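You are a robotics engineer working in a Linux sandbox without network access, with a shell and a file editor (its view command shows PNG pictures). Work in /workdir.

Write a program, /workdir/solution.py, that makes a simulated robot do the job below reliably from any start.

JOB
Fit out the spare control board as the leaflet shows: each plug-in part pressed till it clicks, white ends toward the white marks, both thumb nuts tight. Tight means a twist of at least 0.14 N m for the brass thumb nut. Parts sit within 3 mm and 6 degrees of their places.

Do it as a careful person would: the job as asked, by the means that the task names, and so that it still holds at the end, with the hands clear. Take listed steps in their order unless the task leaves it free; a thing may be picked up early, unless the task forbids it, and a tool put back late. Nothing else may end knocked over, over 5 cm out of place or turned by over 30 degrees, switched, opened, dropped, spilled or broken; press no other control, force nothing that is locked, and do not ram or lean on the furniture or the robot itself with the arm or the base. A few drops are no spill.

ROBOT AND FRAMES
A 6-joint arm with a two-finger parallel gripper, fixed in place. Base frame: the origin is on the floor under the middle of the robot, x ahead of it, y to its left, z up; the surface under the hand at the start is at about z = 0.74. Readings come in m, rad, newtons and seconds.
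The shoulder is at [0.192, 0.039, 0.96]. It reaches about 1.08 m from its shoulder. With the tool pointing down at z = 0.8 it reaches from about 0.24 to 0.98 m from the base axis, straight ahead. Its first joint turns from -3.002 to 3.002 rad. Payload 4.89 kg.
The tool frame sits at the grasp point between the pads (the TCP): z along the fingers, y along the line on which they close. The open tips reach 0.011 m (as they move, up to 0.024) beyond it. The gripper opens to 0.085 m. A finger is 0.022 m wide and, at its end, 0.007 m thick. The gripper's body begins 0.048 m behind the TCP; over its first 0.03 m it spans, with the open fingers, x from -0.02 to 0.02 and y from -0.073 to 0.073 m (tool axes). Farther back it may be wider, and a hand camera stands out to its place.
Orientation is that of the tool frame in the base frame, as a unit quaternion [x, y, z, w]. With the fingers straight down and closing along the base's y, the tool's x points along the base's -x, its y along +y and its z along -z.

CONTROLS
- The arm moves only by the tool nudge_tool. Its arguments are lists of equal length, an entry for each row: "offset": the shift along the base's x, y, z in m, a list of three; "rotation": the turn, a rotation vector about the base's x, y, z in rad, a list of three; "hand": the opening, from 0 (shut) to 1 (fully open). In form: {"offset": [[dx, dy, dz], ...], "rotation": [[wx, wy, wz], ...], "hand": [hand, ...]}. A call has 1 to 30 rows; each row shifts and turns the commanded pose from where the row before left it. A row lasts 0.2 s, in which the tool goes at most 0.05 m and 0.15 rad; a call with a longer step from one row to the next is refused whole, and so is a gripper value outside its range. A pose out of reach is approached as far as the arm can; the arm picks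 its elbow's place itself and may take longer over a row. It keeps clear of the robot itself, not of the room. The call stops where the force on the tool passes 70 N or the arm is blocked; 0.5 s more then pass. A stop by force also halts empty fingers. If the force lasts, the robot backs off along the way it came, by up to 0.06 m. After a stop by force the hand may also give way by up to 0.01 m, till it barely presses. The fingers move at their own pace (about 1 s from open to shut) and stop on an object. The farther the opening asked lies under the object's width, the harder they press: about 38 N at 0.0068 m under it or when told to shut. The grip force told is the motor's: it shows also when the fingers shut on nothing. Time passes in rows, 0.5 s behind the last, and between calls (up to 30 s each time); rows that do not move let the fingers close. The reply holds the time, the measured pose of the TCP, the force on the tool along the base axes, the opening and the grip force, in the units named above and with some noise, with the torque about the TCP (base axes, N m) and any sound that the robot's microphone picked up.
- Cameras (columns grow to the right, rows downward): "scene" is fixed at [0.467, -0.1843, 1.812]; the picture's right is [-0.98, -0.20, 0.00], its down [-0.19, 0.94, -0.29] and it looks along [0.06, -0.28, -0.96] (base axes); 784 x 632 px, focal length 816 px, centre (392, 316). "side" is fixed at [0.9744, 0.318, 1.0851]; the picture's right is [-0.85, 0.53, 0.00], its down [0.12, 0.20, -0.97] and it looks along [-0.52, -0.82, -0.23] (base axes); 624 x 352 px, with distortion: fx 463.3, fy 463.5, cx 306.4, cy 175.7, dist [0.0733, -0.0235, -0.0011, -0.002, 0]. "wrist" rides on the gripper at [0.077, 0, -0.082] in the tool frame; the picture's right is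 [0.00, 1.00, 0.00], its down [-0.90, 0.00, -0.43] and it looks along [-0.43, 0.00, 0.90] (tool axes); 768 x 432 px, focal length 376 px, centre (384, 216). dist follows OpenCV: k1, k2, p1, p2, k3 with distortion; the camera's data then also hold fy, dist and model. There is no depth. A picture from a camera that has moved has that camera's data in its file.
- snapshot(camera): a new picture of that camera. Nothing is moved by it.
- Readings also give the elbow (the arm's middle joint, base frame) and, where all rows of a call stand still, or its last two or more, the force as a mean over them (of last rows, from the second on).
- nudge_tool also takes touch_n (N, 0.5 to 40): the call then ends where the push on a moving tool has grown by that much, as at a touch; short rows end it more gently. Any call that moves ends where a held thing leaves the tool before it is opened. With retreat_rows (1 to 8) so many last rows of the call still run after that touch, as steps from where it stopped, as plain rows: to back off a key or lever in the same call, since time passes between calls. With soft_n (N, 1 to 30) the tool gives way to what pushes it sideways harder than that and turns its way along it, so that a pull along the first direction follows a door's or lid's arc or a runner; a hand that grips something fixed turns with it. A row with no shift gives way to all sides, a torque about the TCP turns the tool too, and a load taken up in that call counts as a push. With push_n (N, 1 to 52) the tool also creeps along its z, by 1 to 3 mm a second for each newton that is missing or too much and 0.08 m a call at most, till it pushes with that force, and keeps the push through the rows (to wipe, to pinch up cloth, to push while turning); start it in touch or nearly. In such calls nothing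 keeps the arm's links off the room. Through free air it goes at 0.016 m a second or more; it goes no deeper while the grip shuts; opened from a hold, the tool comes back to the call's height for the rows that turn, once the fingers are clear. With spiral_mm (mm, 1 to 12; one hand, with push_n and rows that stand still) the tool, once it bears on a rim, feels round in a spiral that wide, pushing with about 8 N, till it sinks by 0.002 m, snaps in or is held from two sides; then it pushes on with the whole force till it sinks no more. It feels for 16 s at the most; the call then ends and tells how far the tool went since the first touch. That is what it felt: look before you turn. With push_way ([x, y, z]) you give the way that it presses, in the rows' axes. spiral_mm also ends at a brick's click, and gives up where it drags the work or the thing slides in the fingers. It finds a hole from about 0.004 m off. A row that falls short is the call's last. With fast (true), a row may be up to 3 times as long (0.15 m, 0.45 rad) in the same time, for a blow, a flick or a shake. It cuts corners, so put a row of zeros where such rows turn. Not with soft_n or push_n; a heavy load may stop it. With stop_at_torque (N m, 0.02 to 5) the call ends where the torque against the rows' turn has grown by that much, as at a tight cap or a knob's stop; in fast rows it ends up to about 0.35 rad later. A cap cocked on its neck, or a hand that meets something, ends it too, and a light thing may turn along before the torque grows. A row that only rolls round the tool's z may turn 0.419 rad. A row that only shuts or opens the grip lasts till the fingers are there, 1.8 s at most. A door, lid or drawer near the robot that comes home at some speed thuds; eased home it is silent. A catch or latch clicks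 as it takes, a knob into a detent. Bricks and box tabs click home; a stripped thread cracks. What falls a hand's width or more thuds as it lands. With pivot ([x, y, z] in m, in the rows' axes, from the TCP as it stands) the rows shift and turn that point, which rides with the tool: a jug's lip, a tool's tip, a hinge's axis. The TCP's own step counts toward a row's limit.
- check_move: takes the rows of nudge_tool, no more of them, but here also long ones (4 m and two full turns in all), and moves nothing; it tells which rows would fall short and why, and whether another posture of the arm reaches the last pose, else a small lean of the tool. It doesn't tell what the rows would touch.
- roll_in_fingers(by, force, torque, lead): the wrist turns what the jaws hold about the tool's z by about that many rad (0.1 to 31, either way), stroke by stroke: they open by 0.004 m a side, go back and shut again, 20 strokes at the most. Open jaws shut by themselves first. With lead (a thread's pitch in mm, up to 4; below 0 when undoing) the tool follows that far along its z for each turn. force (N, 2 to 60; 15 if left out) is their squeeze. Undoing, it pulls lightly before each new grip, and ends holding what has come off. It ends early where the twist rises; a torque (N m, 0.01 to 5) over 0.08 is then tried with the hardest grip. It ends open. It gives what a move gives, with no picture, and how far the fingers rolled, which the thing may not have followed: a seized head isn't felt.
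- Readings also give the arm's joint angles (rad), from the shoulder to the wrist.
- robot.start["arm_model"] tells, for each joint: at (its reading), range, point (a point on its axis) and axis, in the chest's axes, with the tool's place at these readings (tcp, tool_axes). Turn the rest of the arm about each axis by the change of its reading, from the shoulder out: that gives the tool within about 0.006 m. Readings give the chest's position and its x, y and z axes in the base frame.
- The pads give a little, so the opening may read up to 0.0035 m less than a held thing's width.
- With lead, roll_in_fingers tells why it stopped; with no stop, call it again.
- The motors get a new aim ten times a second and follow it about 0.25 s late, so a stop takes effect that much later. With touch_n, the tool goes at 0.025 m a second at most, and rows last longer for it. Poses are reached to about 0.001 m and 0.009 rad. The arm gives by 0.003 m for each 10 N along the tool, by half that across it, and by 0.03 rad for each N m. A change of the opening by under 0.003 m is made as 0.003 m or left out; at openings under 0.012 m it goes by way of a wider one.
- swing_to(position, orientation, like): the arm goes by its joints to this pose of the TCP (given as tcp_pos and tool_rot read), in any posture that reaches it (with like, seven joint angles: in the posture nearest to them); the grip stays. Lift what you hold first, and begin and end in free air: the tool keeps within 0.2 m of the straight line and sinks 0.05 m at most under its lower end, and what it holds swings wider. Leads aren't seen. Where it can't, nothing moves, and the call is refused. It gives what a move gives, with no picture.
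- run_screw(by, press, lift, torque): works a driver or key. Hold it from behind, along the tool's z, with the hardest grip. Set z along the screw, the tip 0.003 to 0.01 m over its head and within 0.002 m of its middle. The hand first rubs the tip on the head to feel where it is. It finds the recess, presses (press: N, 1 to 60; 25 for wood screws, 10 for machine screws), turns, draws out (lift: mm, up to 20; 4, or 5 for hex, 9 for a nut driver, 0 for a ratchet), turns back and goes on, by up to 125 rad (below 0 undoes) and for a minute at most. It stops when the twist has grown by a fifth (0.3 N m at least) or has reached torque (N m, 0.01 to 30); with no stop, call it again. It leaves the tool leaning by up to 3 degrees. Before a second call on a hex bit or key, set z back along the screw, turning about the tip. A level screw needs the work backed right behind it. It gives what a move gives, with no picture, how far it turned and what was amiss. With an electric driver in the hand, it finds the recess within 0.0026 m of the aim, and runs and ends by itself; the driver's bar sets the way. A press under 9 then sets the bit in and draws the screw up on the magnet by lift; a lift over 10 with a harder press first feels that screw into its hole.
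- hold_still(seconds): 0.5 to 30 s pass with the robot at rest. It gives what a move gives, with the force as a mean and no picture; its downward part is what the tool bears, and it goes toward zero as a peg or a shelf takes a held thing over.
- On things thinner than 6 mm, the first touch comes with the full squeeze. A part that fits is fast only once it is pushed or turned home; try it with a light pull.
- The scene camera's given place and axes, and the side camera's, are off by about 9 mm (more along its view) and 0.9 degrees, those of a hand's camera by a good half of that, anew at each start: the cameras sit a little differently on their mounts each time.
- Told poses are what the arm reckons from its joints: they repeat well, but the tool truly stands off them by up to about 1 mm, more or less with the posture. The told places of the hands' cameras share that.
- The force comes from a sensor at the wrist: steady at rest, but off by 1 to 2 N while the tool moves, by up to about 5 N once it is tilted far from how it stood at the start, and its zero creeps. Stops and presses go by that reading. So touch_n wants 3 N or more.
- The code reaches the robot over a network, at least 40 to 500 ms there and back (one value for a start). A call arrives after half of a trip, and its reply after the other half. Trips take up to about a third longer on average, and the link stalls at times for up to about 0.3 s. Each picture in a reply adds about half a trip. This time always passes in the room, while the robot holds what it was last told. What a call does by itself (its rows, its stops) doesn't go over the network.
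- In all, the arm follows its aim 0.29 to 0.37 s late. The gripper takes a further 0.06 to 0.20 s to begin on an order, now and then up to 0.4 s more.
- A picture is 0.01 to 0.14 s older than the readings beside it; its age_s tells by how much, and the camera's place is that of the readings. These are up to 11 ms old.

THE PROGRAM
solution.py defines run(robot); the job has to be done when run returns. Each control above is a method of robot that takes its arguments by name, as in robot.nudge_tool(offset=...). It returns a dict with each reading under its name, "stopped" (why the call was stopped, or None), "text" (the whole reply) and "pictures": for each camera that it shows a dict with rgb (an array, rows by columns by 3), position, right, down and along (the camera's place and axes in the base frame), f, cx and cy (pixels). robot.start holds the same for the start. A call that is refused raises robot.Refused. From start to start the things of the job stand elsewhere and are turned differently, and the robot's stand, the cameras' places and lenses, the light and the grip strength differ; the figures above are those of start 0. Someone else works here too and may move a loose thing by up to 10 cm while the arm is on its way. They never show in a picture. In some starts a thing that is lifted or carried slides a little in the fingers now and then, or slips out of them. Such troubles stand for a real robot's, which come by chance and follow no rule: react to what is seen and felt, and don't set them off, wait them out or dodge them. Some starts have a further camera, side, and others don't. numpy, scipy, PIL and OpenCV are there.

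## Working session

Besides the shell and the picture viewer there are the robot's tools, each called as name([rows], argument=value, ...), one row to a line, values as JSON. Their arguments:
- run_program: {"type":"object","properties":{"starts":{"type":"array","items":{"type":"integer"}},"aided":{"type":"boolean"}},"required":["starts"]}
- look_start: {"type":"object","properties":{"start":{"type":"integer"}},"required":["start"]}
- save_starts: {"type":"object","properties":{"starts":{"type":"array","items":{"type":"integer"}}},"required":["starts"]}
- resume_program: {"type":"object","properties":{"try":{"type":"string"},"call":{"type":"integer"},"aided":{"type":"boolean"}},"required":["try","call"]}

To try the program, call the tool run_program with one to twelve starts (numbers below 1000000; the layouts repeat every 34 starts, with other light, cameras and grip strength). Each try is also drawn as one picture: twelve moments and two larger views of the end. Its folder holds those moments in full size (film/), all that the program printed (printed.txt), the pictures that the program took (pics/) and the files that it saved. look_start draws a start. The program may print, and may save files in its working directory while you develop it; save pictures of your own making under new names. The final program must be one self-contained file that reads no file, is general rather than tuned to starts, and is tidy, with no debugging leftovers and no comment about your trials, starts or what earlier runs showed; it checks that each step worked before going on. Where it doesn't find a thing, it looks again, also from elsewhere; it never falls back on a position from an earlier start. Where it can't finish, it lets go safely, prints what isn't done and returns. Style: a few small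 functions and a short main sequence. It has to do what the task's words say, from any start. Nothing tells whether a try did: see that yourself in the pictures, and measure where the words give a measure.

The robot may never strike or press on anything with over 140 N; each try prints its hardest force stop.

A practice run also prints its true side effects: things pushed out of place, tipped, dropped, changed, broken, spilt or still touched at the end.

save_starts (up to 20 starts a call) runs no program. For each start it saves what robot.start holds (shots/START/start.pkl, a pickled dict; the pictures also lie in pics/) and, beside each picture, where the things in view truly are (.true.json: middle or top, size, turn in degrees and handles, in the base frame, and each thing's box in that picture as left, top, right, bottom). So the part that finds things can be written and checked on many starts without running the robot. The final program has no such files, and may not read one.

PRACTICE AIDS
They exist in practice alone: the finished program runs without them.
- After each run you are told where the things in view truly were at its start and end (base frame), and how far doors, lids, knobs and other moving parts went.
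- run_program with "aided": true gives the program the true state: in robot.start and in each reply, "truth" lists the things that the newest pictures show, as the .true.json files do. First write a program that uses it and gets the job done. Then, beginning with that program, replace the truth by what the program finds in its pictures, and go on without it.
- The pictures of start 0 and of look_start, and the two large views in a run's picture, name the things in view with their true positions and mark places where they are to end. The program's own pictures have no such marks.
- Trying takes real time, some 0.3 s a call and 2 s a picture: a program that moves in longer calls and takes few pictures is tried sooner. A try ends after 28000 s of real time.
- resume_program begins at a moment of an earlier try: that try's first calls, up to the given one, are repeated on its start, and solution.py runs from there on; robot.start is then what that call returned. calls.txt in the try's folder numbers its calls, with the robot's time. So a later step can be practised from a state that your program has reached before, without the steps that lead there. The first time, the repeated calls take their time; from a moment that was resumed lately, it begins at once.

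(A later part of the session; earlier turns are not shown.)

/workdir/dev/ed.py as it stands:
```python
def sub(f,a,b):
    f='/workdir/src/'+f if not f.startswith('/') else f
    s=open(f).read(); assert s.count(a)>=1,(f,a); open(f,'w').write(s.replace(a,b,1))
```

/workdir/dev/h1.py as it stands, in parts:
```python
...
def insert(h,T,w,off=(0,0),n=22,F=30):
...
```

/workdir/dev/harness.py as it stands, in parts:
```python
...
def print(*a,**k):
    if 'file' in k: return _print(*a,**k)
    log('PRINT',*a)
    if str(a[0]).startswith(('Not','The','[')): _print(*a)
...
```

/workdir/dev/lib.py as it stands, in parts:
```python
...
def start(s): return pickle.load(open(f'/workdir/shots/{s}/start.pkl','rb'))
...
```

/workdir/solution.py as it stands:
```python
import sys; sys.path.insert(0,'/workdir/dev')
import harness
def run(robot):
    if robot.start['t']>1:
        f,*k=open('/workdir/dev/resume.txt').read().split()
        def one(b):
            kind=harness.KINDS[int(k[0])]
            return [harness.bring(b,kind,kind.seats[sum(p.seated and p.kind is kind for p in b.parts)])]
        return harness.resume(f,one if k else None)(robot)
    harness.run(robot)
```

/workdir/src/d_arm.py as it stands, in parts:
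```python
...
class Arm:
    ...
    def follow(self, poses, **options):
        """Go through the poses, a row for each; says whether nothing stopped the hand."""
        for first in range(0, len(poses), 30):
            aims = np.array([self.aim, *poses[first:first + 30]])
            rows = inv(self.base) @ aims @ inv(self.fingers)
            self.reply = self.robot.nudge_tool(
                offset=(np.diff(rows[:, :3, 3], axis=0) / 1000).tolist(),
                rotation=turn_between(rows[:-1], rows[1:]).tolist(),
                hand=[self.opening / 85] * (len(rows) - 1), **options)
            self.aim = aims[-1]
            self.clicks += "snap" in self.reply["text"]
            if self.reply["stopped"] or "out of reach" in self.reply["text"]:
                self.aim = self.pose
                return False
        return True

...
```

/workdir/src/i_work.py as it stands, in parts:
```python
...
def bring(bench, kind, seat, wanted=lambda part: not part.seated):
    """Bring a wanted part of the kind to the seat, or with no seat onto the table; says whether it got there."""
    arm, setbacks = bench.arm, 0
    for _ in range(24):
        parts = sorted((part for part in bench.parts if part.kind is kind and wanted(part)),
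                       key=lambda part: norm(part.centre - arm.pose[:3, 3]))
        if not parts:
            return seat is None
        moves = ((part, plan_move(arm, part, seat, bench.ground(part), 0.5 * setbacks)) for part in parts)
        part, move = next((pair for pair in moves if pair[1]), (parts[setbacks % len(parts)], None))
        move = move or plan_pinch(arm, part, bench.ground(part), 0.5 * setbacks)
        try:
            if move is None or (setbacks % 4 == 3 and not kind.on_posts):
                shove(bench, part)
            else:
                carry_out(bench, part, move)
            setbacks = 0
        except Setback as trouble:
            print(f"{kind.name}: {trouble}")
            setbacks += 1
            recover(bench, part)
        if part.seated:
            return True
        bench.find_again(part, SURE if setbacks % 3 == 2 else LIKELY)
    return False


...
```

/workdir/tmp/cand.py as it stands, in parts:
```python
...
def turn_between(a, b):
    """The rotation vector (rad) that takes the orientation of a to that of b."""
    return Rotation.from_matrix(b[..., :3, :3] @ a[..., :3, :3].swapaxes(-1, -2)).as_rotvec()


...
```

```bash
cd /workdir && grep -l "Refused" runs/0[23]*_start*/log.txt runs/0[23]*_start*/printed.txt 2>/dev/null | head; python3 - <<'E'
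import sys; sys.path.insert(0,'dev')
from ed import sub
sub('d_arm.py','''            self.reply = self.robot.nudge_tool(
                offset=(np.diff(rows[:, :3, 3], axis=0) / 1000).tolist(),
                rotation=turn_between(rows[:-1], rows[1:]).tolist(),
                hand=[self.opening / 85] * (len(rows) - 1), **options)
''','''            try:
                self.reply = self.robot.nudge_tool(
                    offset=(np.diff(rows[:, :3, 3], axis=0) / 1000).tolist(),
                    rotation=turn_between(rows[:-1], rows[1:]).tolist(),
                    hand=[self.opening / 85] * (len(rows) - 1), **options)
            except self.robot.Refused:
                return False
''')
sub('i_work.py','''        except Setback as trouble:''','''        except (Setback, arm.robot.Refused) as trouble:''')
E
grep -n "arm.opening = arm.pose, arm.width\|arm.aim, arm.opening" src/i_work.py
cat src/?_*.py > solution.py && python3 -c "
import solution; print('ok')" && awk 'length>120' solution.py | wc -l && grep -n "open(\|pickle\|imwrite\|truth\|#" solution.py | grep -v "# -----" ; cp solution.py dev/final_038.py; md5sum solution.py; wc solution.py
```

```text
22:        arm.aim, arm.opening = arm.pose, arm.width
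ok
0
096dfd5a604ec250f94143015a614efb  solution.py
 1638 10284 82903 solution.py
```

run_program(starts=[170,173,178,181,183,185,194,195,202,203])

```text
start 170: the program ran to its end; ended at 2407 s after 923 calls; force stops 0; side effects: none; picture: runs/038_start170/film.png
truly, at the start (base frame, m): vented hood middle [0.327, -0.736, 0.767], turned -45.0 degrees; stepper driver middle [0.695, -0.555, 0.748], turned 136.0 degrees; stepper driver middle [0.784, -0.284, 0.748], turned 79.0 degrees; stepper driver middle [0.508, -0.38, 0.748], turned -121.0 degrees; stepper driver middle [0.614, -0.22, 0.748], turned 44.0 degrees; processor module middle [0.436, -0.395, 0.748], turned -85.0 degrees; orange relay middle [0.64, -0.583, 0.75], turned -83.0 degrees; orange relay middle [0.345, -0.421, 0.748], turned -149.0 degrees; red fuse middle [0.437, -0.687, 0.742], turned -17.0 degrees; blue fuse middle [0.604, -0.651, 0.742], turned 99.0 degrees; yellow fuse middle [0.476, -0.884, 0.742], turned 75.0 degrees; brass thumb nut middle [0.518, -0.703, 0.747], turned -76.0 degrees; brass thumb nut middle [0.616, -0.474, 0.759], turned 57.0 degrees; module holder middle [0.694, -0.369, 0.747], turned -135.0 degrees
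truly, at the end (base frame, m): vented hood middle [0.558, -0.572, 0.789], turned 45.0 degrees; stepper driver middle [0.571, -0.559, 0.768], turned -134.0 degrees; stepper driver middle [0.598, -0.532, 0.768], turned -135.0 degrees; stepper driver middle [0.545, -0.585, 0.768], turned -134.0 degrees; stepper driver middle [0.518, -0.613, 0.768], turned -135.0 degrees; processor module middle [0.561, -0.462, 0.763], turned -135.0 degrees; orange relay middle [0.52, -0.502, 0.769], turned -135.0 degrees; orange relay middle [0.491, -0.531, 0.77], turned 46.0 degrees; red fuse middle [0.465, -0.558, 0.764], turned -135.0 degrees; blue fuse middle [0.445, -0.577, 0.764], turned -134.0 degrees; yellow fuse middle [0.426, -0.596, 0.764], turned 45.0 degrees; brass thumb nut middle [0.625, -0.505, 0.803], turned -179.0 degrees; brass thumb nut middle [0.491, -0.639, 0.803], turned -156.0 degrees; fuse and hood holder middle [0.348, -0.716, 0.756], turned -135.0 degrees; control board leaflet middle [0.736, -0.714, 0.873], turned -135.0 degrees; module holder middle [0.694, -0.369, 0.747], turned -135.0 degrees
truly, parts that move: light switch rocker turns from -7 (shut) to 7 (open) degrees: 7 at the start, 7 to 7 on the way, 7 at the end
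stepper driver: it was lost on the way
stepper driver: it was lost on the way
red fuse: the jaws did not close on it squarely
red fuse: it was lost on the way
red fuse: the fingers met something
yellow fuse: it was lost on the way
hood: it did not come up
The board is fitted out.

start 173: the program ran to its end; ended at 2175 s after 798 calls; force stops 0; side effects: none; picture: runs/038_start173/film.png
truly, at the start (base frame, m): vented hood middle [0.687, 0.04, 0.767], turned 24.0 degrees; stepper driver middle [0.66, 0.48, 0.757], turned 70.0 degrees; stepper driver middle [0.511, 0.36, 0.748], turned -5.0 degrees; stepper driver middle [0.424, 0.599, 0.748], turned 40.0 degrees; stepper driver middle [0.761, 0.353, 0.748], turned -112.0 degrees; processor module middle [0.809, 0.706, 0.748], turned -32.0 degrees; orange relay middle [0.767, 0.484, 0.748], turned 102.0 degrees; orange relay middle [0.435, 0.45, 0.748], turned 122.0 degrees; red fuse middle [0.483, 0.315, 0.742], turned -6.0 degrees; blue fuse middle [0.534, 0.29, 0.742], turned 6.0 degrees; yellow fuse middle [0.61, 0.202, 0.748], turned -90.0 degrees; brass thumb nut middle [0.518, 0.231, 0.747], turned 2.0 degrees; brass thumb nut middle [0.593, 0.329, 0.759], turned -112.0 degrees; fuse and hood holder middle [0.675, 0.066, 0.756], turned -66.0 degrees; bar towel middle [0.793, -0.162, 0.76], its own corners [[0.753, -0.045, 0.741], [0.835, -0.122, 0.741], [0.787, -0.251, 0.741], [0.676, -0.198, 0.743]], 27% lying open
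truly, at the end (base frame, m): vented hood middle [0.699, 0.34, 0.789], turned 90.0 degrees; stepper driver middle [0.699, 0.321, 0.768], turned -89.0 degrees; stepper driver middle [0.699, 0.397, 0.768], turned -90.0 degrees; stepper driver middle [0.699, 0.283, 0.768], turned -90.0 degrees; stepper driver middle [0.699, 0.359, 0.768], turned -91.0 degrees; processor module middle [0.623, 0.42, 0.763], turned -90.0 degrees; orange relay middle [0.623, 0.361, 0.77], turned 90.0 degrees; orange relay middle [0.623, 0.322, 0.769], turned 90.0 degrees; red fuse middle [0.623, 0.284, 0.764], turned -90.0 degrees; blue fuse middle [0.623, 0.257, 0.764], turned -90.0 degrees; yellow fuse middle [0.623, 0.23, 0.764], turned -90.0 degrees; brass thumb nut middle [0.699, 0.245, 0.803], turned -118.0 degrees; brass thumb nut middle [0.699, 0.435, 0.803], turned -109.0 degrees; fuse and hood holder middle [0.675, 0.066, 0.756], turned -66.0 degrees; control board leaflet middle [0.897, 0.424, 0.873], turned -89.0 degrees; module holder middle [0.652, 0.58, 0.747], turned -90.0 degrees
truly, parts that move: light switch rocker turns from -7 (shut) to 7 (open) degrees: 7 at the start, 7 to 7 on the way, 7 at the end
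hood: it caught on a stud
hood: it caught on a stud
The board is fitted out.

start 178: the program ran to its end; ended at 1753 s after 694 calls; force stops 0; side effects: none; picture: runs/038_start178/film.png
truly, at the start (base frame, m): vented hood middle [0.535, 0.502, 0.767], turned 45.0 degrees; stepper driver middle [0.115, 0.925, 0.748], turned 61.0 degrees; stepper driver middle [0.339, 0.799, 0.752], turned 43.0 degrees; stepper driver middle [0.187, 0.623, 0.748], turned 56.0 degrees; stepper driver middle [0.007, 0.711, 0.748], turned -97.0 degrees; processor module middle [0.0, 0.786, 0.748], turned -89.0 degrees; orange relay middle [0.269, 0.573, 0.75], turned -151.0 degrees; orange relay middle [0.247, 0.8, 0.748], turned 53.0 degrees; red fuse middle [0.485, 0.629, 0.749], turned -43.0 degrees; blue fuse middle [0.227, 0.531, 0.742], turned -148.0 degrees; yellow fuse middle [0.53, 0.409, 0.742], turned 65.0 degrees; brass thumb nut middle [0.269, 0.646, 0.759], turned 120.0 degrees; brass thumb nut middle [0.37, 0.385, 0.747], turned -48.0 degrees
truly, at the end (base frame, m): vented hood middle [0.36, 0.7, 0.789], turned -45.0 degrees; stepper driver middle [0.374, 0.685, 0.768], turned -44.0 degrees; stepper driver middle [0.347, 0.712, 0.768], turned -45.0 degrees; stepper driver middle [0.32, 0.74, 0.768], turned -45.0 degrees; stepper driver middle [0.4, 0.659, 0.768], turned -45.0 degrees; processor module middle [0.25, 0.702, 0.764], turned -45.0 degrees; orange relay middle [0.319, 0.633, 0.769], turned -45.0 degrees; orange relay middle [0.29, 0.661, 0.769], turned 135.0 degrees; red fuse middle [0.346, 0.606, 0.764], turned -45.0 degrees; blue fuse middle [0.365, 0.587, 0.764], turned -45.0 degrees; yellow fuse middle [0.384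, 0.568, 0.764], turned -45.0 degrees; brass thumb nut middle [0.293, 0.767, 0.803], turned 116.0 degrees; brass thumb nut middle [0.427, 0.632, 0.803], turned 79.0 degrees; fuse and hood holder middle [0.515, 0.523, 0.756], turned -45.0 degrees; control board leaflet middle [0.542, 0.834, 0.873], turned -44.0 degrees; module holder middle [0.157, 0.836, 0.747], turned -45.0 degrees
truly, parts that move: light switch rocker turns from -7 (shut) to 7 (open) degrees: 7 at the start, 7 to 7 on the way, 7 at the end
The board is fitted out.

start 181: the program ran to its end; ended at 2290 s after 919 calls; force stops 0; side effects: none; picture: runs/038_start181/film.png
truly, at the start (base frame, m): vented hood middle [0.664, -0.062, 0.767], turned -4.0 degrees; stepper driver middle [0.752, 0.165, 0.755], turned -12.0 degrees; stepper driver middle [0.474, 0.429, 0.748], turned 43.0 degrees; stepper driver middle [0.869, 0.51, 0.748], turned 100.0 degrees; stepper driver middle [0.485, 0.299, 0.748], turned -12.0 degrees; processor module middle [0.44, 0.513, 0.748], turned -2.0 degrees; orange relay middle [0.548, 0.587, 0.748], turned 64.0 degrees; orange relay middle [0.782, 0.291, 0.748], turned -158.0 degrees; red fuse middle [0.466, 0.108, 0.742], turned 76.0 degrees; blue fuse middle [0.546, 0.081, 0.742], turned -132.0 degrees; yellow fuse middle [0.529, 0.318, 0.742], turned -102.0 degrees; brass thumb nut middle [0.518, 0.16, 0.747], turned -86.0 degrees; brass thumb nut middle [0.765, 0.112, 0.747], turned -176.0 degrees
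truly, at the end (base frame, m): vented hood middle [0.7, 0.24, 0.789], turned -90.0 degrees; stepper driver middle [0.699, 0.259, 0.768], turned -90.0 degrees; stepper driver middle [0.699, 0.297, 0.768], turned -89.0 degrees; stepper driver middle [0.699, 0.183, 0.768], turned -90.0 degrees; stepper driver middle [0.699, 0.221, 0.768], turned -91.0 degrees; processor module middle [0.623, 0.32, 0.763], turned -90.0 degrees; orange relay middle [0.623, 0.222, 0.769], turned 90.0 degrees; orange relay middle [0.623, 0.262, 0.769], turned 90.0 degrees; red fuse middle [0.623, 0.184, 0.764], turned -90.0 degrees; blue fuse middle [0.623, 0.157, 0.764], turned -90.0 degrees; yellow fuse middle [0.623, 0.13, 0.764], turned -90.0 degrees; brass thumb nut middle [0.699, 0.145, 0.803], turned 69.0 degrees; brass thumb nut middle [0.699, 0.335, 0.803], turned 49.0 degrees; fuse and hood holder middle [0.666, -0.033, 0.756], turned -94.0 degrees; control board leaflet middle [0.925, 0.214, 0.873], turned -92.0 degrees; module holder middle [0.652, 0.48, 0.747], turned -90.0 degrees
truly, parts that move: light switch rocker turns from -7 (shut) to 7 (open) degrees: 7 at the start, 7 to 7 on the way, 7 at the end
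stepper driver: it was lost on the way
processor: it was lost on the way
relay: it did not come up
red fuse: it was lost on the way
thumb nut: it was lost on the way
The board is fitted out.

start 183: the program ran to its end; ended at 1802 s after 707 calls; force stops 0; side effects: none; picture: runs/038_start183/film.png
truly, at the start (base frame, m): vented hood middle [0.579, 0.046, 0.767], turned 13.0 degrees; stepper driver middle [0.835, 0.602, 0.748], turned -176.0 degrees; stepper driver middle [0.557, 0.676, 0.748], turned 154.0 degrees; stepper driver middle [0.459, 0.361, 0.748], turned 50.0 degrees; stepper driver middle [0.361, 0.522, 0.748], turned -66.0 degrees; processor module middle [0.804, 0.699, 0.748], turned 92.0 degrees; orange relay middle [0.462, 0.304, 0.748], turned 19.0 degrees; orange relay middle [0.736, 0.398, 0.748], turned 170.0 degrees; red fuse middle [0.465, 0.423, 0.742], turned -38.0 degrees; blue fuse middle [0.539, 0.196, 0.742], turned -1.0 degrees; yellow fuse middle [0.734, 0.345, 0.742], turned 165.0 degrees; brass thumb nut middle [0.726, 0.286, 0.747], turned -126.0 degrees; brass thumb nut middle [0.763, 0.058, 0.747], turned -112.0 degrees; fuse and hood holder middle [0.573, 0.075, 0.756], turned -77.0 degrees; bar towel middle [0.743, -0.162, 0.76], its own corners [[0.703, -0.045, 0.741], [0.785, -0.121, 0.741], [0.737, -0.251, 0.741], [0.626, -0.198, 0.743]], 27% lying open
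truly, at the end (base frame, m): vented hood middle [0.649, 0.34, 0.789], turned -90.0 degrees; stepper driver middle [0.649, 0.321, 0.768], turned -90.0 degrees; stepper driver middle [0.649, 0.397, 0.768], turned -90.0 degrees; stepper driver middle [0.649, 0.359, 0.768], turned -89.0 degrees; stepper driver middle [0.649, 0.283, 0.768], turned -90.0 degrees; processor module middle [0.573, 0.42, 0.764], turned -90.0 degrees; orange relay middle [0.573, 0.362, 0.769], turned 90.0 degrees; orange relay middle [0.572, 0.322, 0.769], turned -90.0 degrees; red fuse middle [0.573, 0.284, 0.764], turned -90.0 degrees; blue fuse middle [0.573, 0.257, 0.764], turned -90.0 degrees; yellow fuse middle [0.573, 0.23, 0.764], turned -90.0 degrees; brass thumb nut middle [0.649, 0.435, 0.803], turned -42.0 degrees; brass thumb nut middle [0.649, 0.245, 0.803], turned -79.0 degrees; control board leaflet middle [0.869, 0.334, 0.873], turned -88.0 degrees; fuse and hood holder middle [0.573, 0.075, 0.756], turned -77.0 degrees; module holder middle [0.602, 0.58, 0.747], turned -90.0 degrees
truly, parts that move: light switch rocker turns from -7 (shut) to 7 (open) degrees: 7 at the start, 7 to 7 on the way, 7 at the end
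stepper driver: it was lost on the way
thumb nut: it was lost on the way
The board is fitted out.

start 185: the program ran to its end; ended at 1775 s after 669 calls; force stops 0; side effects: none; picture: runs/038_start185/film.png
truly, at the start (base frame, m): vented hood middle [0.42, 0.51, 0.767], turned 42.0 degrees; stepper driver middle [0.007, 0.675, 0.748], turned 108.0 degrees; stepper driver middle [0.201, 0.62, 0.748], turned -49.0 degrees; stepper driver middle [0.105, 0.597, 0.748], turned -46.0 degrees; stepper driver middle [0.088, 0.803, 0.748], turned 33.0 degrees; processor module middle [0.22, 0.918, 0.748], turned 152.0 degrees; orange relay middle [0.057, 0.717, 0.748], turned 59.0 degrees; orange relay middle [0.106, 0.665, 0.748], turned 82.0 degrees; red fuse middle [0.439, 0.421, 0.742], turned -18.0 degrees; blue fuse middle [0.412, 0.735, 0.742], turned 15.0 degrees; yellow fuse middle [0.131, 0.549, 0.742], turned 115.0 degrees; brass thumb nut middle [0.337, 0.857, 0.747], turned 146.0 degrees; brass thumb nut middle [0.216, 0.566, 0.747], turned -16.0 degrees
truly, at the end (base frame, m): vented hood middle [0.29, 0.77, 0.789], turned -45.0 degrees; stepper driver middle [0.303, 0.756, 0.768], turned -46.0 degrees; stepper driver middle [0.276, 0.783, 0.768], turned -46.0 degrees; stepper driver middle [0.249, 0.81, 0.768], turned -45.0 degrees; stepper driver middle [0.33, 0.73, 0.768], turned -45.0 degrees; processor module middle [0.179, 0.773, 0.764], turned -45.0 degrees; orange relay middle [0.248, 0.704, 0.769], turned 135.0 degrees; orange relay middle [0.22, 0.732, 0.769], turned 135.0 degrees; red fuse middle [0.275, 0.677, 0.764], turned -45.0 degrees; blue fuse middle [0.294, 0.658, 0.764], turned -45.0 degrees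; yellow fuse middle [0.313, 0.638, 0.764], turned -45.0 degrees; brass thumb nut middle [0.222, 0.837, 0.803], turned 63.0 degrees; brass thumb nut middle [0.356, 0.703, 0.803], turned 130.0 degrees; control board leaflet middle [0.446, 0.932, 0.873], turned -43.0 degrees; fuse and hood holder middle [0.4, 0.531, 0.756], turned -48.0 degrees; module holder middle [0.086, 0.907, 0.747], turned -45.0 degrees
truly, parts that move: light switch rocker turns from -7 (shut) to 7 (open) degrees: 7 at the start, 7 to 7 on the way, 7 at the end
blue fuse: it does not lie where it did
The board is fitted out.

start 194: the program ran to its end; ended at 2258 s after 786 calls; force stops 0; side effects: none; picture: runs/038_start194/film.png
truly, at the start (base frame, m): vented hood middle [0.512, 0.135, 0.767], turned 1.0 degrees; stepper driver middle [0.802, 0.668, 0.748], turned 155.0 degrees; stepper driver middle [0.511, 0.653, 0.761], turned -79.0 degrees; stepper driver middle [0.491, 0.509, 0.748], turned -18.0 degrees; stepper driver middle [0.747, 0.579, 0.748], turned 115.0 degrees; processor module middle [0.602, 0.734, 0.748], turned 65.0 degrees; orange relay middle [0.755, 0.733, 0.748], turned 179.0 degrees; orange relay middle [0.459, 0.424, 0.748], turned 50.0 degrees; red fuse middle [0.745, 0.345, 0.742], turned -132.0 degrees; blue fuse middle [0.634, 0.239, 0.742], turned 85.0 degrees; yellow fuse middle [0.627, 0.052, 0.742], turned 2.0 degrees; brass thumb nut middle [0.601, 0.491, 0.759], turned -131.0 degrees; brass thumb nut middle [0.619, 0.338, 0.759], turned -99.0 degrees; fuse and hood holder middle [0.511, 0.164, 0.756], turned -89.0 degrees; control board leaflet middle [0.883, 0.39, 0.873], turned -90.0 degrees; module holder middle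 [0.581, 0.625, 0.747], turned -91.0 degrees
truly, at the end (base frame, m): vented hood middle [0.649, 0.39, 0.789], turned -90.0 degrees; stepper driver middle [0.649, 0.333, 0.768], turned -90.0 degrees; stepper driver middle [0.649, 0.371, 0.768], turned -91.0 degrees; stepper driver middle [0.649, 0.447, 0.768], turned -90.0 degrees; stepper driver middle [0.649, 0.409, 0.768], turned -90.0 degrees; processor module middle [0.573, 0.47, 0.764], turned -90.0 degrees; orange relay middle [0.573, 0.372, 0.769], turned 90.0 degrees; orange relay middle [0.573, 0.412, 0.769], turned 90.0 degrees; red fuse middle [0.573, 0.334, 0.764], turned -90.0 degrees; blue fuse middle [0.573, 0.307, 0.764], turned 90.0 degrees; yellow fuse middle [0.573, 0.28, 0.764], turned -90.0 degrees; brass thumb nut middle [0.649, 0.295, 0.803], turned 45.0 degrees; brass thumb nut middle [0.649, 0.485, 0.803], turned -126.0 degrees; control board leaflet middle [0.883, 0.39, 0.873], turned -90.0 degrees; fuse and hood holder middle [0.511, 0.164, 0.756], turned -89.0 degrees; module holder middle [0.581, 0.625, 0.747], turned -91.0 degrees
truly, parts that move: light switch rocker turns from -7 (shut) to 7 (open) degrees: 7 at the start, 7 to 7 on the way, 7 at the end
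thumb nut: it is not on the stud
The board is fitted out.

start 195: the program ran to its end; ended at 2405 s after 939 calls; force stops 0; side effects: none; picture: runs/038_start195/film.png
truly, at the start (base frame, m): vented hood middle [0.594, 0.426, 0.767], turned 44.0 degrees; stepper driver middle [0.379, 0.793, 0.748], turned -146.0 degrees; stepper driver middle [0.298, 0.516, 0.748], turned 108.0 degrees; stepper driver middle [0.294, 0.968, 0.748], turned 173.0 degrees; stepper driver middle [0.307, 0.882, 0.748], turned 179.0 degrees; processor module middle [0.07, 0.504, 0.748], turned 132.0 degrees; orange relay middle [0.414, 0.732, 0.748], turned 99.0 degrees; orange relay middle [0.174, 0.582, 0.748], turned -23.0 degrees; red fuse middle [0.344, 0.365, 0.742], turned 2.0 degrees; blue fuse middle [0.56, 0.57, 0.742], turned -33.0 degrees; yellow fuse middle [0.5, 0.714, 0.742], turned 17.0 degrees; brass thumb nut middle [0.249, 0.607, 0.747], turned -119.0 degrees; brass thumb nut middle [0.281, 0.58, 0.747], turned -155.0 degrees; module holder middle [0.192, 0.8, 0.747], turned -45.0 degrees
truly, at the end (base frame, m): vented hood middle [0.396, 0.664, 0.789], turned -45.0 degrees; stepper driver middle [0.382, 0.677, 0.768], turned -45.0 degrees; stepper driver middle [0.355, 0.704, 0.768], turned -46.0 degrees; stepper driver middle [0.436, 0.624, 0.768], turned -45.0 degrees; stepper driver middle [0.409, 0.65, 0.768], turned -45.0 degrees; processor module middle [0.285, 0.667, 0.763], turned -45.0 degrees; orange relay middle [0.326, 0.626, 0.769], turned -45.0 degrees; orange relay middle [0.354, 0.597, 0.769], turned 135.0 degrees; red fuse middle [0.381, 0.571, 0.764], turned -45.0 degrees; blue fuse middle [0.4, 0.552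, 0.764], turned -45.0 degrees; yellow fuse middle [0.42, 0.533, 0.764], turned -45.0 degrees; brass thumb nut middle [0.462, 0.597, 0.803], turned 115.0 degrees; brass thumb nut middle [0.328, 0.731, 0.803], turned 29.0 degrees; control board leaflet middle [0.556, 0.824, 0.873], turned -45.0 degrees; fuse and hood holder middle [0.574, 0.446, 0.756], turned -46.0 degrees; module holder middle [0.192, 0.8, 0.747], turned -45.0 degrees
stepper driver: it was lost on the way
stepper driver: the jaws did not close on it squarely
stepper driver: it was lost on the way
stepper driver: it has slid in the fingers
relay: it was lost on the way
thumb nut: it was lost on the way
The board is fitted out.

start 202: the program ran to its end; ended at 1961 s after 758 calls; force stops 0; side effects: none; picture: runs/038_start202/film.png
truly, at the start (base frame, m): vented hood middle [0.566, 0.516, 0.767], turned 55.0 degrees; stepper driver middle [0.059, 0.713, 0.748], turned -117.0 degrees; stepper driver middle [0.347, 0.902, 0.748], turned 151.0 degrees; stepper driver middle [0.165, 0.995, 0.748], turned 18.0 degrees; stepper driver middle [0.063, 0.917, 0.748], turned 102.0 degrees; processor module middle [0.295, 0.592, 0.748], turned 180.0 degrees; orange relay middle [0.189, 0.606, 0.748], turned 8.0 degrees; orange relay middle [0.129, 0.634, 0.748], turned 102.0 degrees; red fuse middle [0.495, 0.742, 0.742], turned 156.0 degrees; blue fuse middle [0.351, 0.47, 0.742], turned -21.0 degrees; yellow fuse middle [0.295, 0.522, 0.742], turned -132.0 degrees; brass thumb nut middle [0.391, 0.667, 0.759], turned -149.0 degrees; brass thumb nut middle [0.479, 0.638, 0.759], turned 59.0 degrees
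truly, at the end (base frame, m): vented hood middle [0.395, 0.735, 0.789], turned -45.0 degrees; stepper driver middle [0.355, 0.775, 0.768], turned -44.0 degrees; stepper driver middle [0.409, 0.721, 0.768], turned -44.0 degrees; stepper driver middle [0.436, 0.694, 0.768], turned -45.0 degrees; stepper driver middle [0.382, 0.748, 0.768], turned -45.0 degrees; processor module middle [0.285, 0.737, 0.764], turned -45.0 degrees; orange relay middle [0.326, 0.697, 0.769], turned -46.0 degrees; orange relay middle [0.354, 0.668, 0.769], turned 135.0 degrees; red fuse middle [0.381, 0.642, 0.764], turned -45.0 degrees; blue fuse middle [0.401, 0.622, 0.764], turned -45.0 degrees; yellow fuse middle [0.42, 0.603, 0.764], turned -45.0 degrees; brass thumb nut middle [0.462, 0.668, 0.803], turned 3.0 degrees; brass thumb nut middle [0.328, 0.802, 0.803], turned 88.0 degrees; fuse and hood holder middle [0.542, 0.532, 0.756], turned -35.0 degrees; control board leaflet middle [0.57, 0.877, 0.873], turned -47.0 degrees; module holder middle [0.192, 0.871, 0.747], turned -45.0 degrees
truly, parts that move: light switch rocker turns from -7 (shut) to 7 (open) degrees: 7 at the start, 7 to 7 on the way, 7 at the end
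The board is fitted out.

start 203: the program ran to its end; ended at 1988 s after 745 calls; force stops 0; side effects: none; picture: runs/038_start203/film.png
truly, at the start (base frame, m): vented hood middle [0.9, 0.076, 0.767], turned 56.0 degrees; stepper driver middle [0.326, 0.363, 0.748], turned 15.0 degrees; stepper driver middle [0.414, 0.449, 0.748], turned 35.0 degrees; stepper driver middle [0.575, 0.598, 0.748], turned -27.0 degrees; stepper driver middle [0.667, 0.428, 0.748], turned -122.0 degrees; processor module middle [0.383, 0.213, 0.748], turned -36.0 degrees; orange relay middle [0.487, 0.594, 0.748], turned -113.0 degrees; orange relay middle [0.485, 0.183, 0.748], turned 40.0 degrees; red fuse middle [0.577, 0.121, 0.742], turned 0.0 degrees; blue fuse middle [0.559, 0.204, 0.742], turned 161.0 degrees; yellow fuse middle [0.569, -0.016, 0.742], turned 83.0 degrees; brass thumb nut middle [0.528, 0.134, 0.747], turned -56.0 degrees; brass thumb nut middle [0.779, 0.086, 0.747], turned 98.0 degrees; module holder middle [0.511, 0.412, 0.747], turned -45.0 degrees
truly, at the end (base frame, m): vented hood middle [0.714, 0.275, 0.789], turned -45.0 degrees; stepper driver middle [0.754, 0.235, 0.768], turned -45.0 degrees; stepper driver middle [0.7, 0.288, 0.769], turned -45.0 degrees; stepper driver middle [0.727, 0.262, 0.768], turned -45.0 degrees; stepper driver middle [0.673, 0.315, 0.768], turned -45.0 degrees; processor module middle [0.603, 0.278, 0.764], turned -45.0 degrees; orange relay middle [0.673, 0.208, 0.769], turned 135.0 degrees; orange relay middle [0.644, 0.236, 0.77], turned -45.0 degrees; red fuse middle [0.7, 0.182, 0.764], turned -46.0 degrees; blue fuse middle [0.718, 0.163, 0.764], turned -45.0 degrees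; yellow fuse middle [0.738, 0.144, 0.764], turned -46.0 degrees; brass thumb nut middle [0.781, 0.208, 0.803], turned -142.0 degrees; brass thumb nut middle [0.646, 0.342, 0.803], turned 59.0 degrees; fuse and hood holder middle [0.876, 0.092, 0.756], turned -34.0 degrees; control board leaflet middle [0.874, 0.435, 0.873], turned -45.0 degrees; module holder middle [0.511, 0.412, 0.747], turned -45.0 degrees
truly, parts that move: light switch rocker turns from -7 (shut) to 7 (open) degrees: 7 at the start, 7 to 7 on the way, 7 at the end
stepper driver: it was lost on the way
stepper driver: it was lost on the way
blue fuse: the jaws did not close on it squarely
The board is fitted out.
```

```bash
cd /workdir && ls runs/038_start173 | head -20; ls runs/038_start173/film; grep -n "roll_in" runs/038_start173/calls.txt | cut -c1-300; sed -n 1,4p runs/038_start173/calls.txt | cut -c1-300
```

```text
calls.txt
film
film.png
pics
printed.txt
solution.py
00_0s.png
01_43s.png
02_97s.png
03_199s.png
04_331s.png
05_513s.png
06_718s.png
07_936s.png
08_1153s.png
09_1419s.png
10_1763s.png
11_2175s.png
759:759 1832.2 s roll_in_fingers
760:760 1896.5 s roll_in_fingers
761:761 1933.9 s roll_in_fingers
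786:786 2044.5 s roll_in_fingers
787:787 2108.5 s roll_in_fingers
788:788 2155.3 s roll_in_fingers
1 0.5 s snapshot
2 5.5 s nudge_tool
3 5.8 s snapshot
4 10.7 s nudge_tool
```

View /workdir/runs/038_start173/film.png

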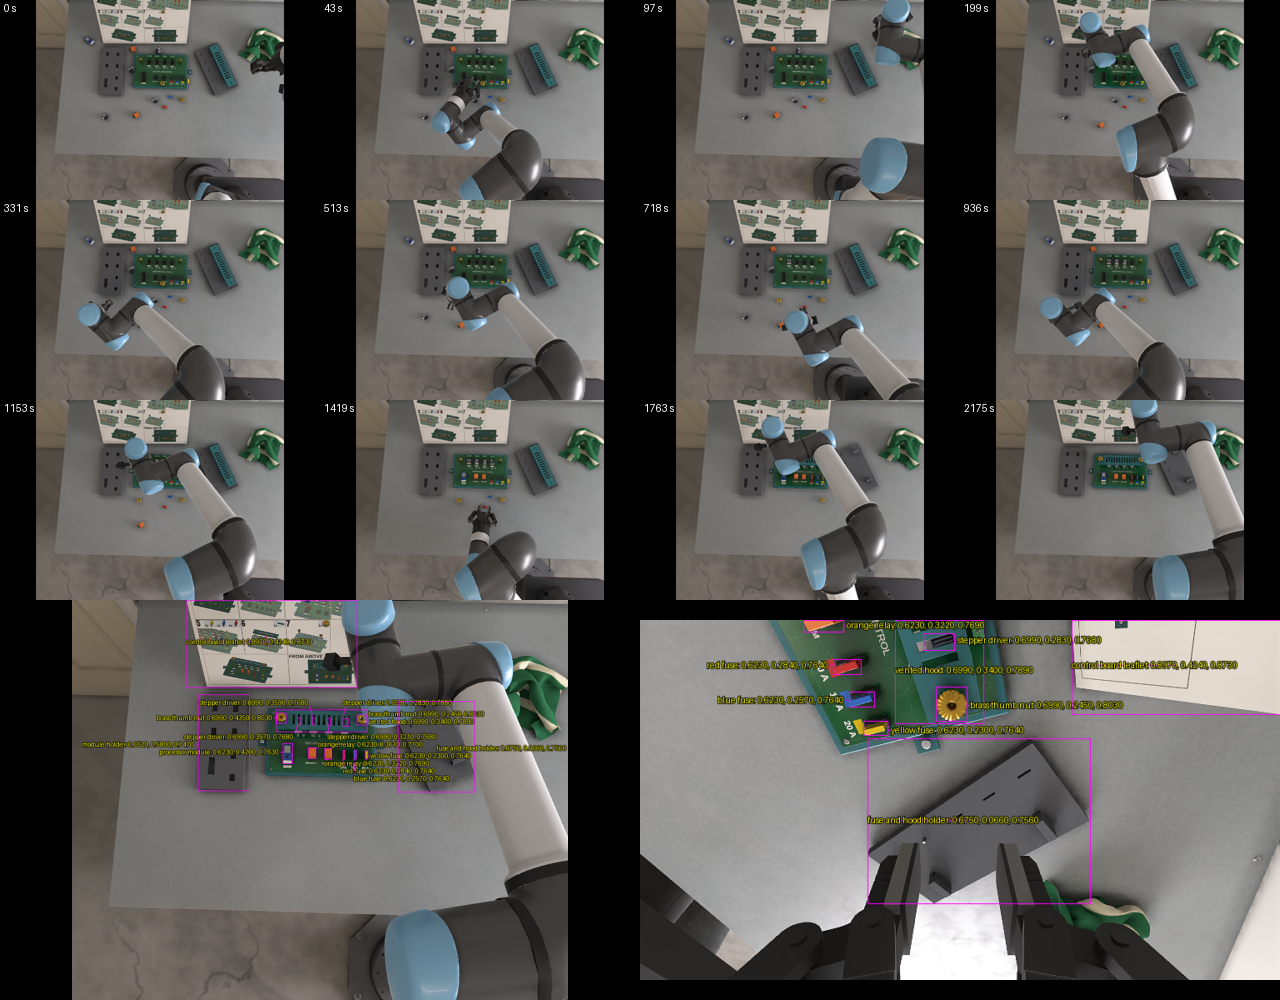

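```bash
cd /workdir && for d in runs/038_start*; do echo -n "$d: "; grep "roll_in" $d/calls.txt | awk '{printf "%s ",$1}'; echo; done
cat > solution.py <<'E'
import numpy as np
def nuts(robot):
    r=robot.snapshot(camera='wrist'); t=r['truth']; t=t['things'] if isinstance(t,dict) else t
    p=np.array(robot.start['tcp_pos'])
    n=[x for x in t if 'nut' in x['name']]
    n=min(n,key=lambda x:np.linalg.norm(np.array(x['centre'])-p))
    return {k:v for k,v in n.items() if k in('turn','turn_deg','turned','yaw','centre')} or n
def run(robot):
    print(robot.start['text'][-300:])
    z0=robot.hold_still(seconds=1)['torque'][2]
    robot.nudge_tool(offset=[[0,0,0]]*3,rotation=[[0,0,0]]*3,hand=[0]*3)
    print('gripped',nuts(robot))
    for i in range(14):
        r=robot.nudge_tool(offset=[[0,0,0]]*3,rotation=[[0,0,-0.004],[0,0,0],[0,0,0]],hand=[0]*3)
        print('%.3f rad'%(0.004*(i+1)),'twist %.3f'%(r['torque'][2]-z0),nuts(robot))
        if abs(r['torque'][2]-z0)>0.3: break
E
```

```text
runs/038_start170: 885 886 887 911 912 913 
runs/038_start173: 759 760 761 786 787 788 
runs/038_start178: 656 657 658 682 683 684 
runs/038_start181: 819 820 821 907 908 909 
runs/038_start183: 649 650 651 695 696 697 
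runs/038_start185: 631 632 633 657 658 659 
runs/038_start194: 714 715 716 740 741 742 761 762 763 773 774 775 
runs/038_start195: 901 902 903 927 928 929 
runs/038_start202: 720 721 722 746 747 748 
runs/038_start203: 707 708 709 733 734 735 
```

resume_program(try="038_start173", call=788, aided=true)

```text
start 173: the program ran to its end; ended at 2187 s after 31 calls; force stops 0; side effects: control nut0 is still touched; picture: runs/039_start173/film.png
truly, at the start (base frame, m): vented hood middle [0.687, 0.04, 0.767], turned 24.0 degrees; stepper driver middle [0.66, 0.48, 0.757], turned 70.0 degrees; stepper driver middle [0.511, 0.36, 0.748], turned -5.0 degrees; stepper driver middle [0.424, 0.599, 0.748], turned 40.0 degrees; stepper driver middle [0.761, 0.353, 0.748], turned -112.0 degrees; processor module middle [0.809, 0.706, 0.748], turned -32.0 degrees; orange relay middle [0.767, 0.484, 0.748], turned 102.0 degrees; orange relay middle [0.435, 0.45, 0.748], turned 122.0 degrees; red fuse middle [0.483, 0.315, 0.742], turned -6.0 degrees; blue fuse middle [0.534, 0.29, 0.742], turned 6.0 degrees; yellow fuse middle [0.61, 0.202, 0.748], turned -90.0 degrees; brass thumb nut middle [0.518, 0.231, 0.747], turned 2.0 degrees; brass thumb nut middle [0.593, 0.329, 0.759], turned -112.0 degrees; fuse and hood holder middle [0.675, 0.066, 0.756], turned -66.0 degrees; bar towel middle [0.793, -0.162, 0.76], its own corners [[0.753, -0.045, 0.741], [0.835, -0.122, 0.741], [0.787, -0.251, 0.741], [0.676, -0.198, 0.743]], 27% lying open
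truly, at the end (base frame, m): vented hood middle [0.699, 0.34, 0.789], turned 90.0 degrees; stepper driver middle [0.699, 0.321, 0.768], turned -89.0 degrees; stepper driver middle [0.699, 0.397, 0.768], turned -90.0 degrees; stepper driver middle [0.699, 0.283, 0.768], turned -90.0 degrees; stepper driver middle [0.699, 0.359, 0.768], turned -91.0 degrees; processor module middle [0.623, 0.42, 0.763], turned -90.0 degrees; orange relay middle [0.623, 0.361, 0.77], turned 90.0 degrees; orange relay middle [0.623, 0.322, 0.769], turned 90.0 degrees; red fuse middle [0.623, 0.284, 0.764], turned -90.0 degrees; blue fuse middle [0.623, 0.257, 0.764], turned -90.0 degrees; yellow fuse middle [0.623, 0.23, 0.764], turned -90.0 degrees; brass thumb nut middle [0.699, 0.245, 0.803], turned -120.0 degrees; brass thumb nut middle [0.699, 0.435, 0.803], turned -109.0 degrees; fuse and hood holder middle [0.675, 0.066, 0.756], turned -66.0 degrees; control board leaflet middle [0.897, 0.424, 0.873], turned -89.0 degrees; module holder middle [0.652, 0.58, 0.747], turned -90.0 degrees
truly, parts that move: light switch rocker turns from -7 (shut) to 7 (open) degrees: 7 at the start, 7 to 7 on the way, 7 at the end
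nger_force: 0.0
joint angles: [0.169, 0.644, 0.0, 1.555, 2.196, 1.569, -0.105]
elbow: [0.31, 0.05, 1.2999]
chest position: [-0.0, 0.0, 0.9598]
chest axes: [[1.0, 0.0, 0.0], [0.0, 1.0, 0.0], [0.0, 0.0, 1.0]]
fingers rolled: 6.301
strokes: 5
stopped: the twist at the wrist rose to the torque asked for
gripped {'centre': [0.699, 0.245, 0.803], 'yaw': -118.0}
0.004 rad twist -0.010 {'centre': [0.699, 0.245, 0.803], 'yaw': -118.0}
0.008 rad twist 0.170 {'centre': [0.699, 0.245, 0.803], 'yaw': -118.0}
0.012 rad twist 0.130 {'centre': [0.699, 0.245, 0.803], 'yaw': -118.0}
0.016 rad twist 0.100 {'centre': [0.699, 0.245, 0.803], 'yaw': -118.0}
0.020 rad twist 0.140 {'centre': [0.699, 0.245, 0.803], 'yaw': -118.0}
0.024 rad twist 0.050 {'centre': [0.699, 0.245, 0.803], 'yaw': -118.0}
0.028 rad twist 0.090 {'centre': [0.699, 0.245, 0.803], 'yaw': -119.0}
0.032 rad twist 0.200 {'centre': [0.699, 0.245, 0.803], 'yaw': -119.0}
0.036 rad twist 0.110 {'centre': [0.699, 0.245, 0.803], 'yaw': -119.0}
0.040 rad twist 0.190 {'centre': [0.699, 0.245, 0.803], 'yaw': -119.0}
0.044 rad twist 0.190 {'centre': [0.699, 0.245, 0.803], 'yaw': -119.0}
0.048 rad twist 0.110 {'centre': [0.699, 0.245, 0.803], 'yaw': -119.0}
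0.052 rad twist 0.230 {'centre': [0.699, 0.245, 0.803], 'yaw': -119.0}
0.056 rad twist 0.110 {'centre': [0.699, 0.245, 0.803], 'yaw': -120.0}
```

```bash
cd /workdir && ls dev; grep -l "roll_in" dev/*.py runs/*/solution.py 2>/dev/null | head -20; grep -h -i "torque\|twist" runs/00*/printed.txt runs/01*/printed.txt 2>/dev/null | cut -c1-200 | head -40
cat > solution.py <<'E'
import numpy as np
def yaw(robot):
    r=robot.snapshot(camera='wrist'); t=r['truth']; t=t['things'] if isinstance(t,dict) else t
    p=np.array(robot.start['tcp_pos'])
    n=min([x for x in t if 'nut' in x['name']],key=lambda x:np.linalg.norm(np.array(x['centre'])-p))
    return n['yaw']
def tq(robot,n=12):
    v=[robot.hold_still(seconds=0.5)['torque'][2] for _ in range(n)]
    return np.mean(v),np.std(v)
def run(robot):
    z0,s=tq(robot,25); print('zero %.3f sd %.3f'%(z0,s))
    robot.nudge_tool(offset=[[0,0,0]]*3,rotation=[[0,0,0]]*3,hand=[0]*3)
    print('gripped',yaw(robot),'%.3f'%(tq(robot)[0]-z0))
    a=0
    for step in [0.008]*6+[0.03]*5+[0.08]*6:
        a+=step
        r=robot.nudge_tool(offset=[[0,0,0]]*3,rotation=[[0,0,-step],[0,0,0],[0,0,0]],hand=[0]*3)
        m,s=tq(robot)
        print('%.3f rad (%.1f deg)'%(a,np.degrees(a)),'twist %.3f sd %.3f'%(m-z0,s),yaw(robot),r['finger_force'],[l for l in r['text'].split('\n') if 'heard' in l])
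E
```

```text
__pycache__
ba.py
boards.pkl
cal.pkl
cal4.pkl
collect.py
dims.py
ed.py
fallback_030.py
final_038.py
fit2.py
fit3.py
fitboard.py
fitparts.py
fix.pkl
fixcheck.py
fuse.sh
h0.py
h1.py
harness.py
hood4.pkl
hoodfit.py
kin.py
layouts.py
lg.sh
lib.py
mem.py
merits.py
parts.pkl
rect.py
refit.py
resume.txt
shovelog.py
shoves.py
spread.py
src_030
stub.py
sum.py
t1.py
t10.py
t11.py
t12.py
t13.py
t14.py
t15.py
t16.py
t17.py
t18.py
t2.py
t3.py
t4.py
t5.py
t6.py
t7.py
t8.py
t9.py
unused.py
dev/fallback_030.py
dev/final_038.py
runs/009_start4/solution.py
runs/030_start68/solution.py
runs/030_start71/solution.py
runs/030_start81/solution.py
runs/030_start98/solution.py
runs/038_start170/solution.py
runs/038_start173/solution.py
runs/038_start178/solution.py
runs/038_start181/solution.py
runs/038_start183/solution.py
runs/038_start185/solution.py
runs/038_start194/solution.py
runs/038_start195/solution.py
runs/038_start202/solution.py
runs/038_start203/solution.py
torque: [0.05, -0.04, -0.01]
torque: [-0.03, -0.06, 0.04]
torque: [0.03, -0.12, -0.01]
torque: [0.05, -0.15, 0.0]
torque: [0.06, -0.17, 0.03]
torque: [0.13, -0.11, 0.04]
torque: [0.05, 0.01, 0.01]
torque: [0.14, -0.12, 0.03]
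torque: [0.09, -0.19, -0.01]
torque: [0.04, -0.01, 0.01]
torque: [0.07, 0.0, 0.0]
torque: [0.12, -0.04, 0.0]
torque: [0.06, 0.02, -0.02]
torque: [-0.09, 0.05, 0.03]
torque: [-0.08, 0.07, 0.02]
torque: [-0.06, 0.01, -0.01]
torque: [-0.09, 0.03, -0.02]
torque: [-0.05, 0.0, -0.02]
torque: [-0.05, -0.01, -0.01]
torque: [-0.06, 0.0, -0.01]
torque: [-0.09, 0.03, -0.01]
torque: [-0.1, 0.04, -0.02]
torque: [-0.12, 0.05, 0.0]
torque: [-0.12, 0.03, 0.0]
torque: [-0.09, 0.01, -0.01]
torque: [-0.09, 0.04, -0.01]
torque: [-0.07, 0.02, -0.01]
torque: [-0.09, 0.08, -0.01]
torque: [-0.06, 0.03, 0.0]
torque: [-0.07, 0.04, -0.01]
roll     t 251.7 p [648.5 435.4 825.8] e [ 0.6  0.7 -0.1] F [-0.3, 0.4, -0.2] M [-0.09, -0.04, -0.02] w 0.0324 0.0 ['mean force: [-0.38, 0.43, -0.28]', 'fingers rolled: 4.398', 'strokes: 4', 'stopped:
  miss [-0.71  0.47  1.42] the twist at the wrist rose to the torque asked for [0.456, 0.735, 0.0, 1.4, 2.15, 1.576, -0.01]
roll     t 265.8 p [648.5 435.3 825.8] e [ 0.  -0.1  0. ] F [0.0, 0.6, -0.7] M [-0.12, -0.01, -0.01] w 0.0324 0.1 ['mean force: [-0.11, 0.53, -0.61]', 'fingers rolled: 0.0', 'strokes: 2', 'stopped: th
  miss [-0.71  0.37  1.42] the twist at the wrist rose to the torque asked for [0.456, 0.733, 0.0, 1.4, 2.15, 1.576, 0.017]
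roll     t 487.2 p [648.7 245.7 830.1] e [0.4 0.9 0.2] F [0.1, 0.4, -0.6] M [-0.08, 0.0, -0.01] w 0.0335 0.1 ['mean force: [0.04, 0.41, -0.52]', 'fingers rolled: 6.65', 'strokes: 5', 'stopped: the twi
  miss [-0.45  2.27  6.23] the twist at the wrist rose to the torque asked for [0.188, 0.555, 0.0, 1.702, 2.244, 1.583, 0.34]
roll     t 501.1 p [648.6 245.6 830.3] e [-0.1 -0.1  0.2] F [0.0, 0.2, -0.1] M [-0.04, -0.01, -0.01] w 0.0324 0.0 ['mean force: [0.06, 0.49, -0.15]', 'fingers rolled: 0.0', 'strokes: 2', 'stopped: the
  miss [-0.55  2.17  6.43] the twist at the wrist rose to the torque asked for [0.187, 0.553, 0.0, 1.702, 2.244, 1.581, 0.394]
```

resume_program(try="038_start173", call=788, aided=true)

```text
start 173: the program ran to its end; ended at 2499 s after 277 calls; force stops 0; side effects: control nut0 is still touched; picture: runs/040_start173/film.png
truly, at the start (base frame, m): vented hood middle [0.687, 0.04, 0.767], turned 24.0 degrees; stepper driver middle [0.66, 0.48, 0.757], turned 70.0 degrees; stepper driver middle [0.511, 0.36, 0.748], turned -5.0 degrees; stepper driver middle [0.424, 0.599, 0.748], turned 40.0 degrees; stepper driver middle [0.761, 0.353, 0.748], turned -112.0 degrees; processor module middle [0.809, 0.706, 0.748], turned -32.0 degrees; orange relay middle [0.767, 0.484, 0.748], turned 102.0 degrees; orange relay middle [0.435, 0.45, 0.748], turned 122.0 degrees; red fuse middle [0.483, 0.315, 0.742], turned -6.0 degrees; blue fuse middle [0.534, 0.29, 0.742], turned 6.0 degrees; yellow fuse middle [0.61, 0.202, 0.748], turned -90.0 degrees; brass thumb nut middle [0.518, 0.231, 0.747], turned 2.0 degrees; brass thumb nut middle [0.593, 0.329, 0.759], turned -112.0 degrees; fuse and hood holder middle [0.675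, 0.066, 0.756], turned -66.0 degrees; bar towel middle [0.793, -0.162, 0.76], its own corners [[0.753, -0.045, 0.741], [0.835, -0.122, 0.741], [0.787, -0.251, 0.741], [0.676, -0.198, 0.743]], 27% lying open
truly, at the end (base frame, m): vented hood middle [0.699, 0.34, 0.789], turned 90.0 degrees; stepper driver middle [0.699, 0.321, 0.768], turned -89.0 degrees; stepper driver middle [0.699, 0.397, 0.768], turned -90.0 degrees; stepper driver middle [0.699, 0.283, 0.768], turned -90.0 degrees; stepper driver middle [0.699, 0.359, 0.768], turned -91.0 degrees; processor module middle [0.623, 0.42, 0.763], turned -90.0 degrees; orange relay middle [0.623, 0.361, 0.77], turned 90.0 degrees; orange relay middle [0.623, 0.322, 0.769], turned 90.0 degrees; red fuse middle [0.623, 0.284, 0.764], turned -90.0 degrees; blue fuse middle [0.623, 0.257, 0.764], turned -90.0 degrees; yellow fuse middle [0.623, 0.23, 0.764], turned -90.0 degrees; brass thumb nut middle [0.699, 0.245, 0.803], turned -124.0 degrees; brass thumb nut middle [0.699, 0.435, 0.803], turned -109.0 degrees; fuse and hood holder middle [0.675, 0.066, 0.756], turned -66.0 degrees; control board leaflet middle [0.897, 0.424, 0.873], turned -89.0 degrees; module holder middle [0.652, 0.58, 0.747], turned -90.0 degrees
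zero 0.080 sd 0.005
gripped -118.0 0.045
0.008 rad (0.5 deg) twist 0.049 sd 0.034 -118.0 33.8 []
0.016 rad (0.9 deg) twist 0.053 sd 0.029 -118.0 33.7 []
0.024 rad (1.4 deg) twist 0.067 sd 0.023 -119.0 33.7 []
0.032 rad (1.8 deg) twist 0.082 sd 0.032 -119.0 33.4 []
0.040 rad (2.3 deg) twist 0.077 sd 0.022 -119.0 33.7 []
0.048 rad (2.8 deg) twist 0.085 sd 0.021 -120.0 33.6 []
0.078 rad (4.5 deg) twist 0.095 sd 0.031 -120.0 33.4 []
0.108 rad (6.2 deg) twist 0.124 sd 0.015 -121.0 34.0 []
0.138 rad (7.9 deg) twist 0.112 sd 0.021 -122.0 33.6 []
0.168 rad (9.6 deg) twist 0.108 sd 0.020 -123.0 33.3 []
0.198 rad (11.3 deg) twist 0.108 sd 0.017 -123.0 33.9 []
0.278 rad (15.9 deg) twist 0.055 sd 0.038 -124.0 34.0 []
0.358 rad (20.5 deg) twist 0.008 sd 0.027 -124.0 33.8 []
0.438 rad (25.1 deg) twist -0.033 sd 0.029 -123.0 33.5 []
0.518 rad (29.7 deg) twist -0.051 sd 0.031 -122.0 33.9 []
0.598 rad (34.3 deg) twist 0.046 sd 0.028 -123.0 34.0 []
0.678 rad (38.8 deg) twist 0.113 sd 0.016 -124.0 34.0 []
```

```bash
cd /workdir && cat > solution.py <<'E'
import numpy as np
def nut(robot):
    r=robot.snapshot(camera='wrist'); t=r['truth']; t=t['things'] if isinstance(t,dict) else t
    p=np.array(robot.start['tcp_pos'])
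    return min([x for x in t if 'nut' in x['name']],key=lambda x:np.linalg.norm(np.array(x['centre'])-p))
def run(robot):
    print(nut(robot))
    for T in [0.05,0.08,0.1,0.12,0.14,0.14,0.17,0.2,0.23,0.23,0.26,0.3,0.35,0.4,0.5,0.6,0.8]:
        r=robot.roll_in_fingers(by=10 if T<0.06 else 2,force=30,torque=T,lead=0.8)
        n=nut(robot)
        print(T,n['yaw'],n['centre'][2],[l[:70] for l in r['text'].split('\n') if l.startswith(('heard','fingers r','strokes','stopped'))])
E
```

```text
(no output)
```

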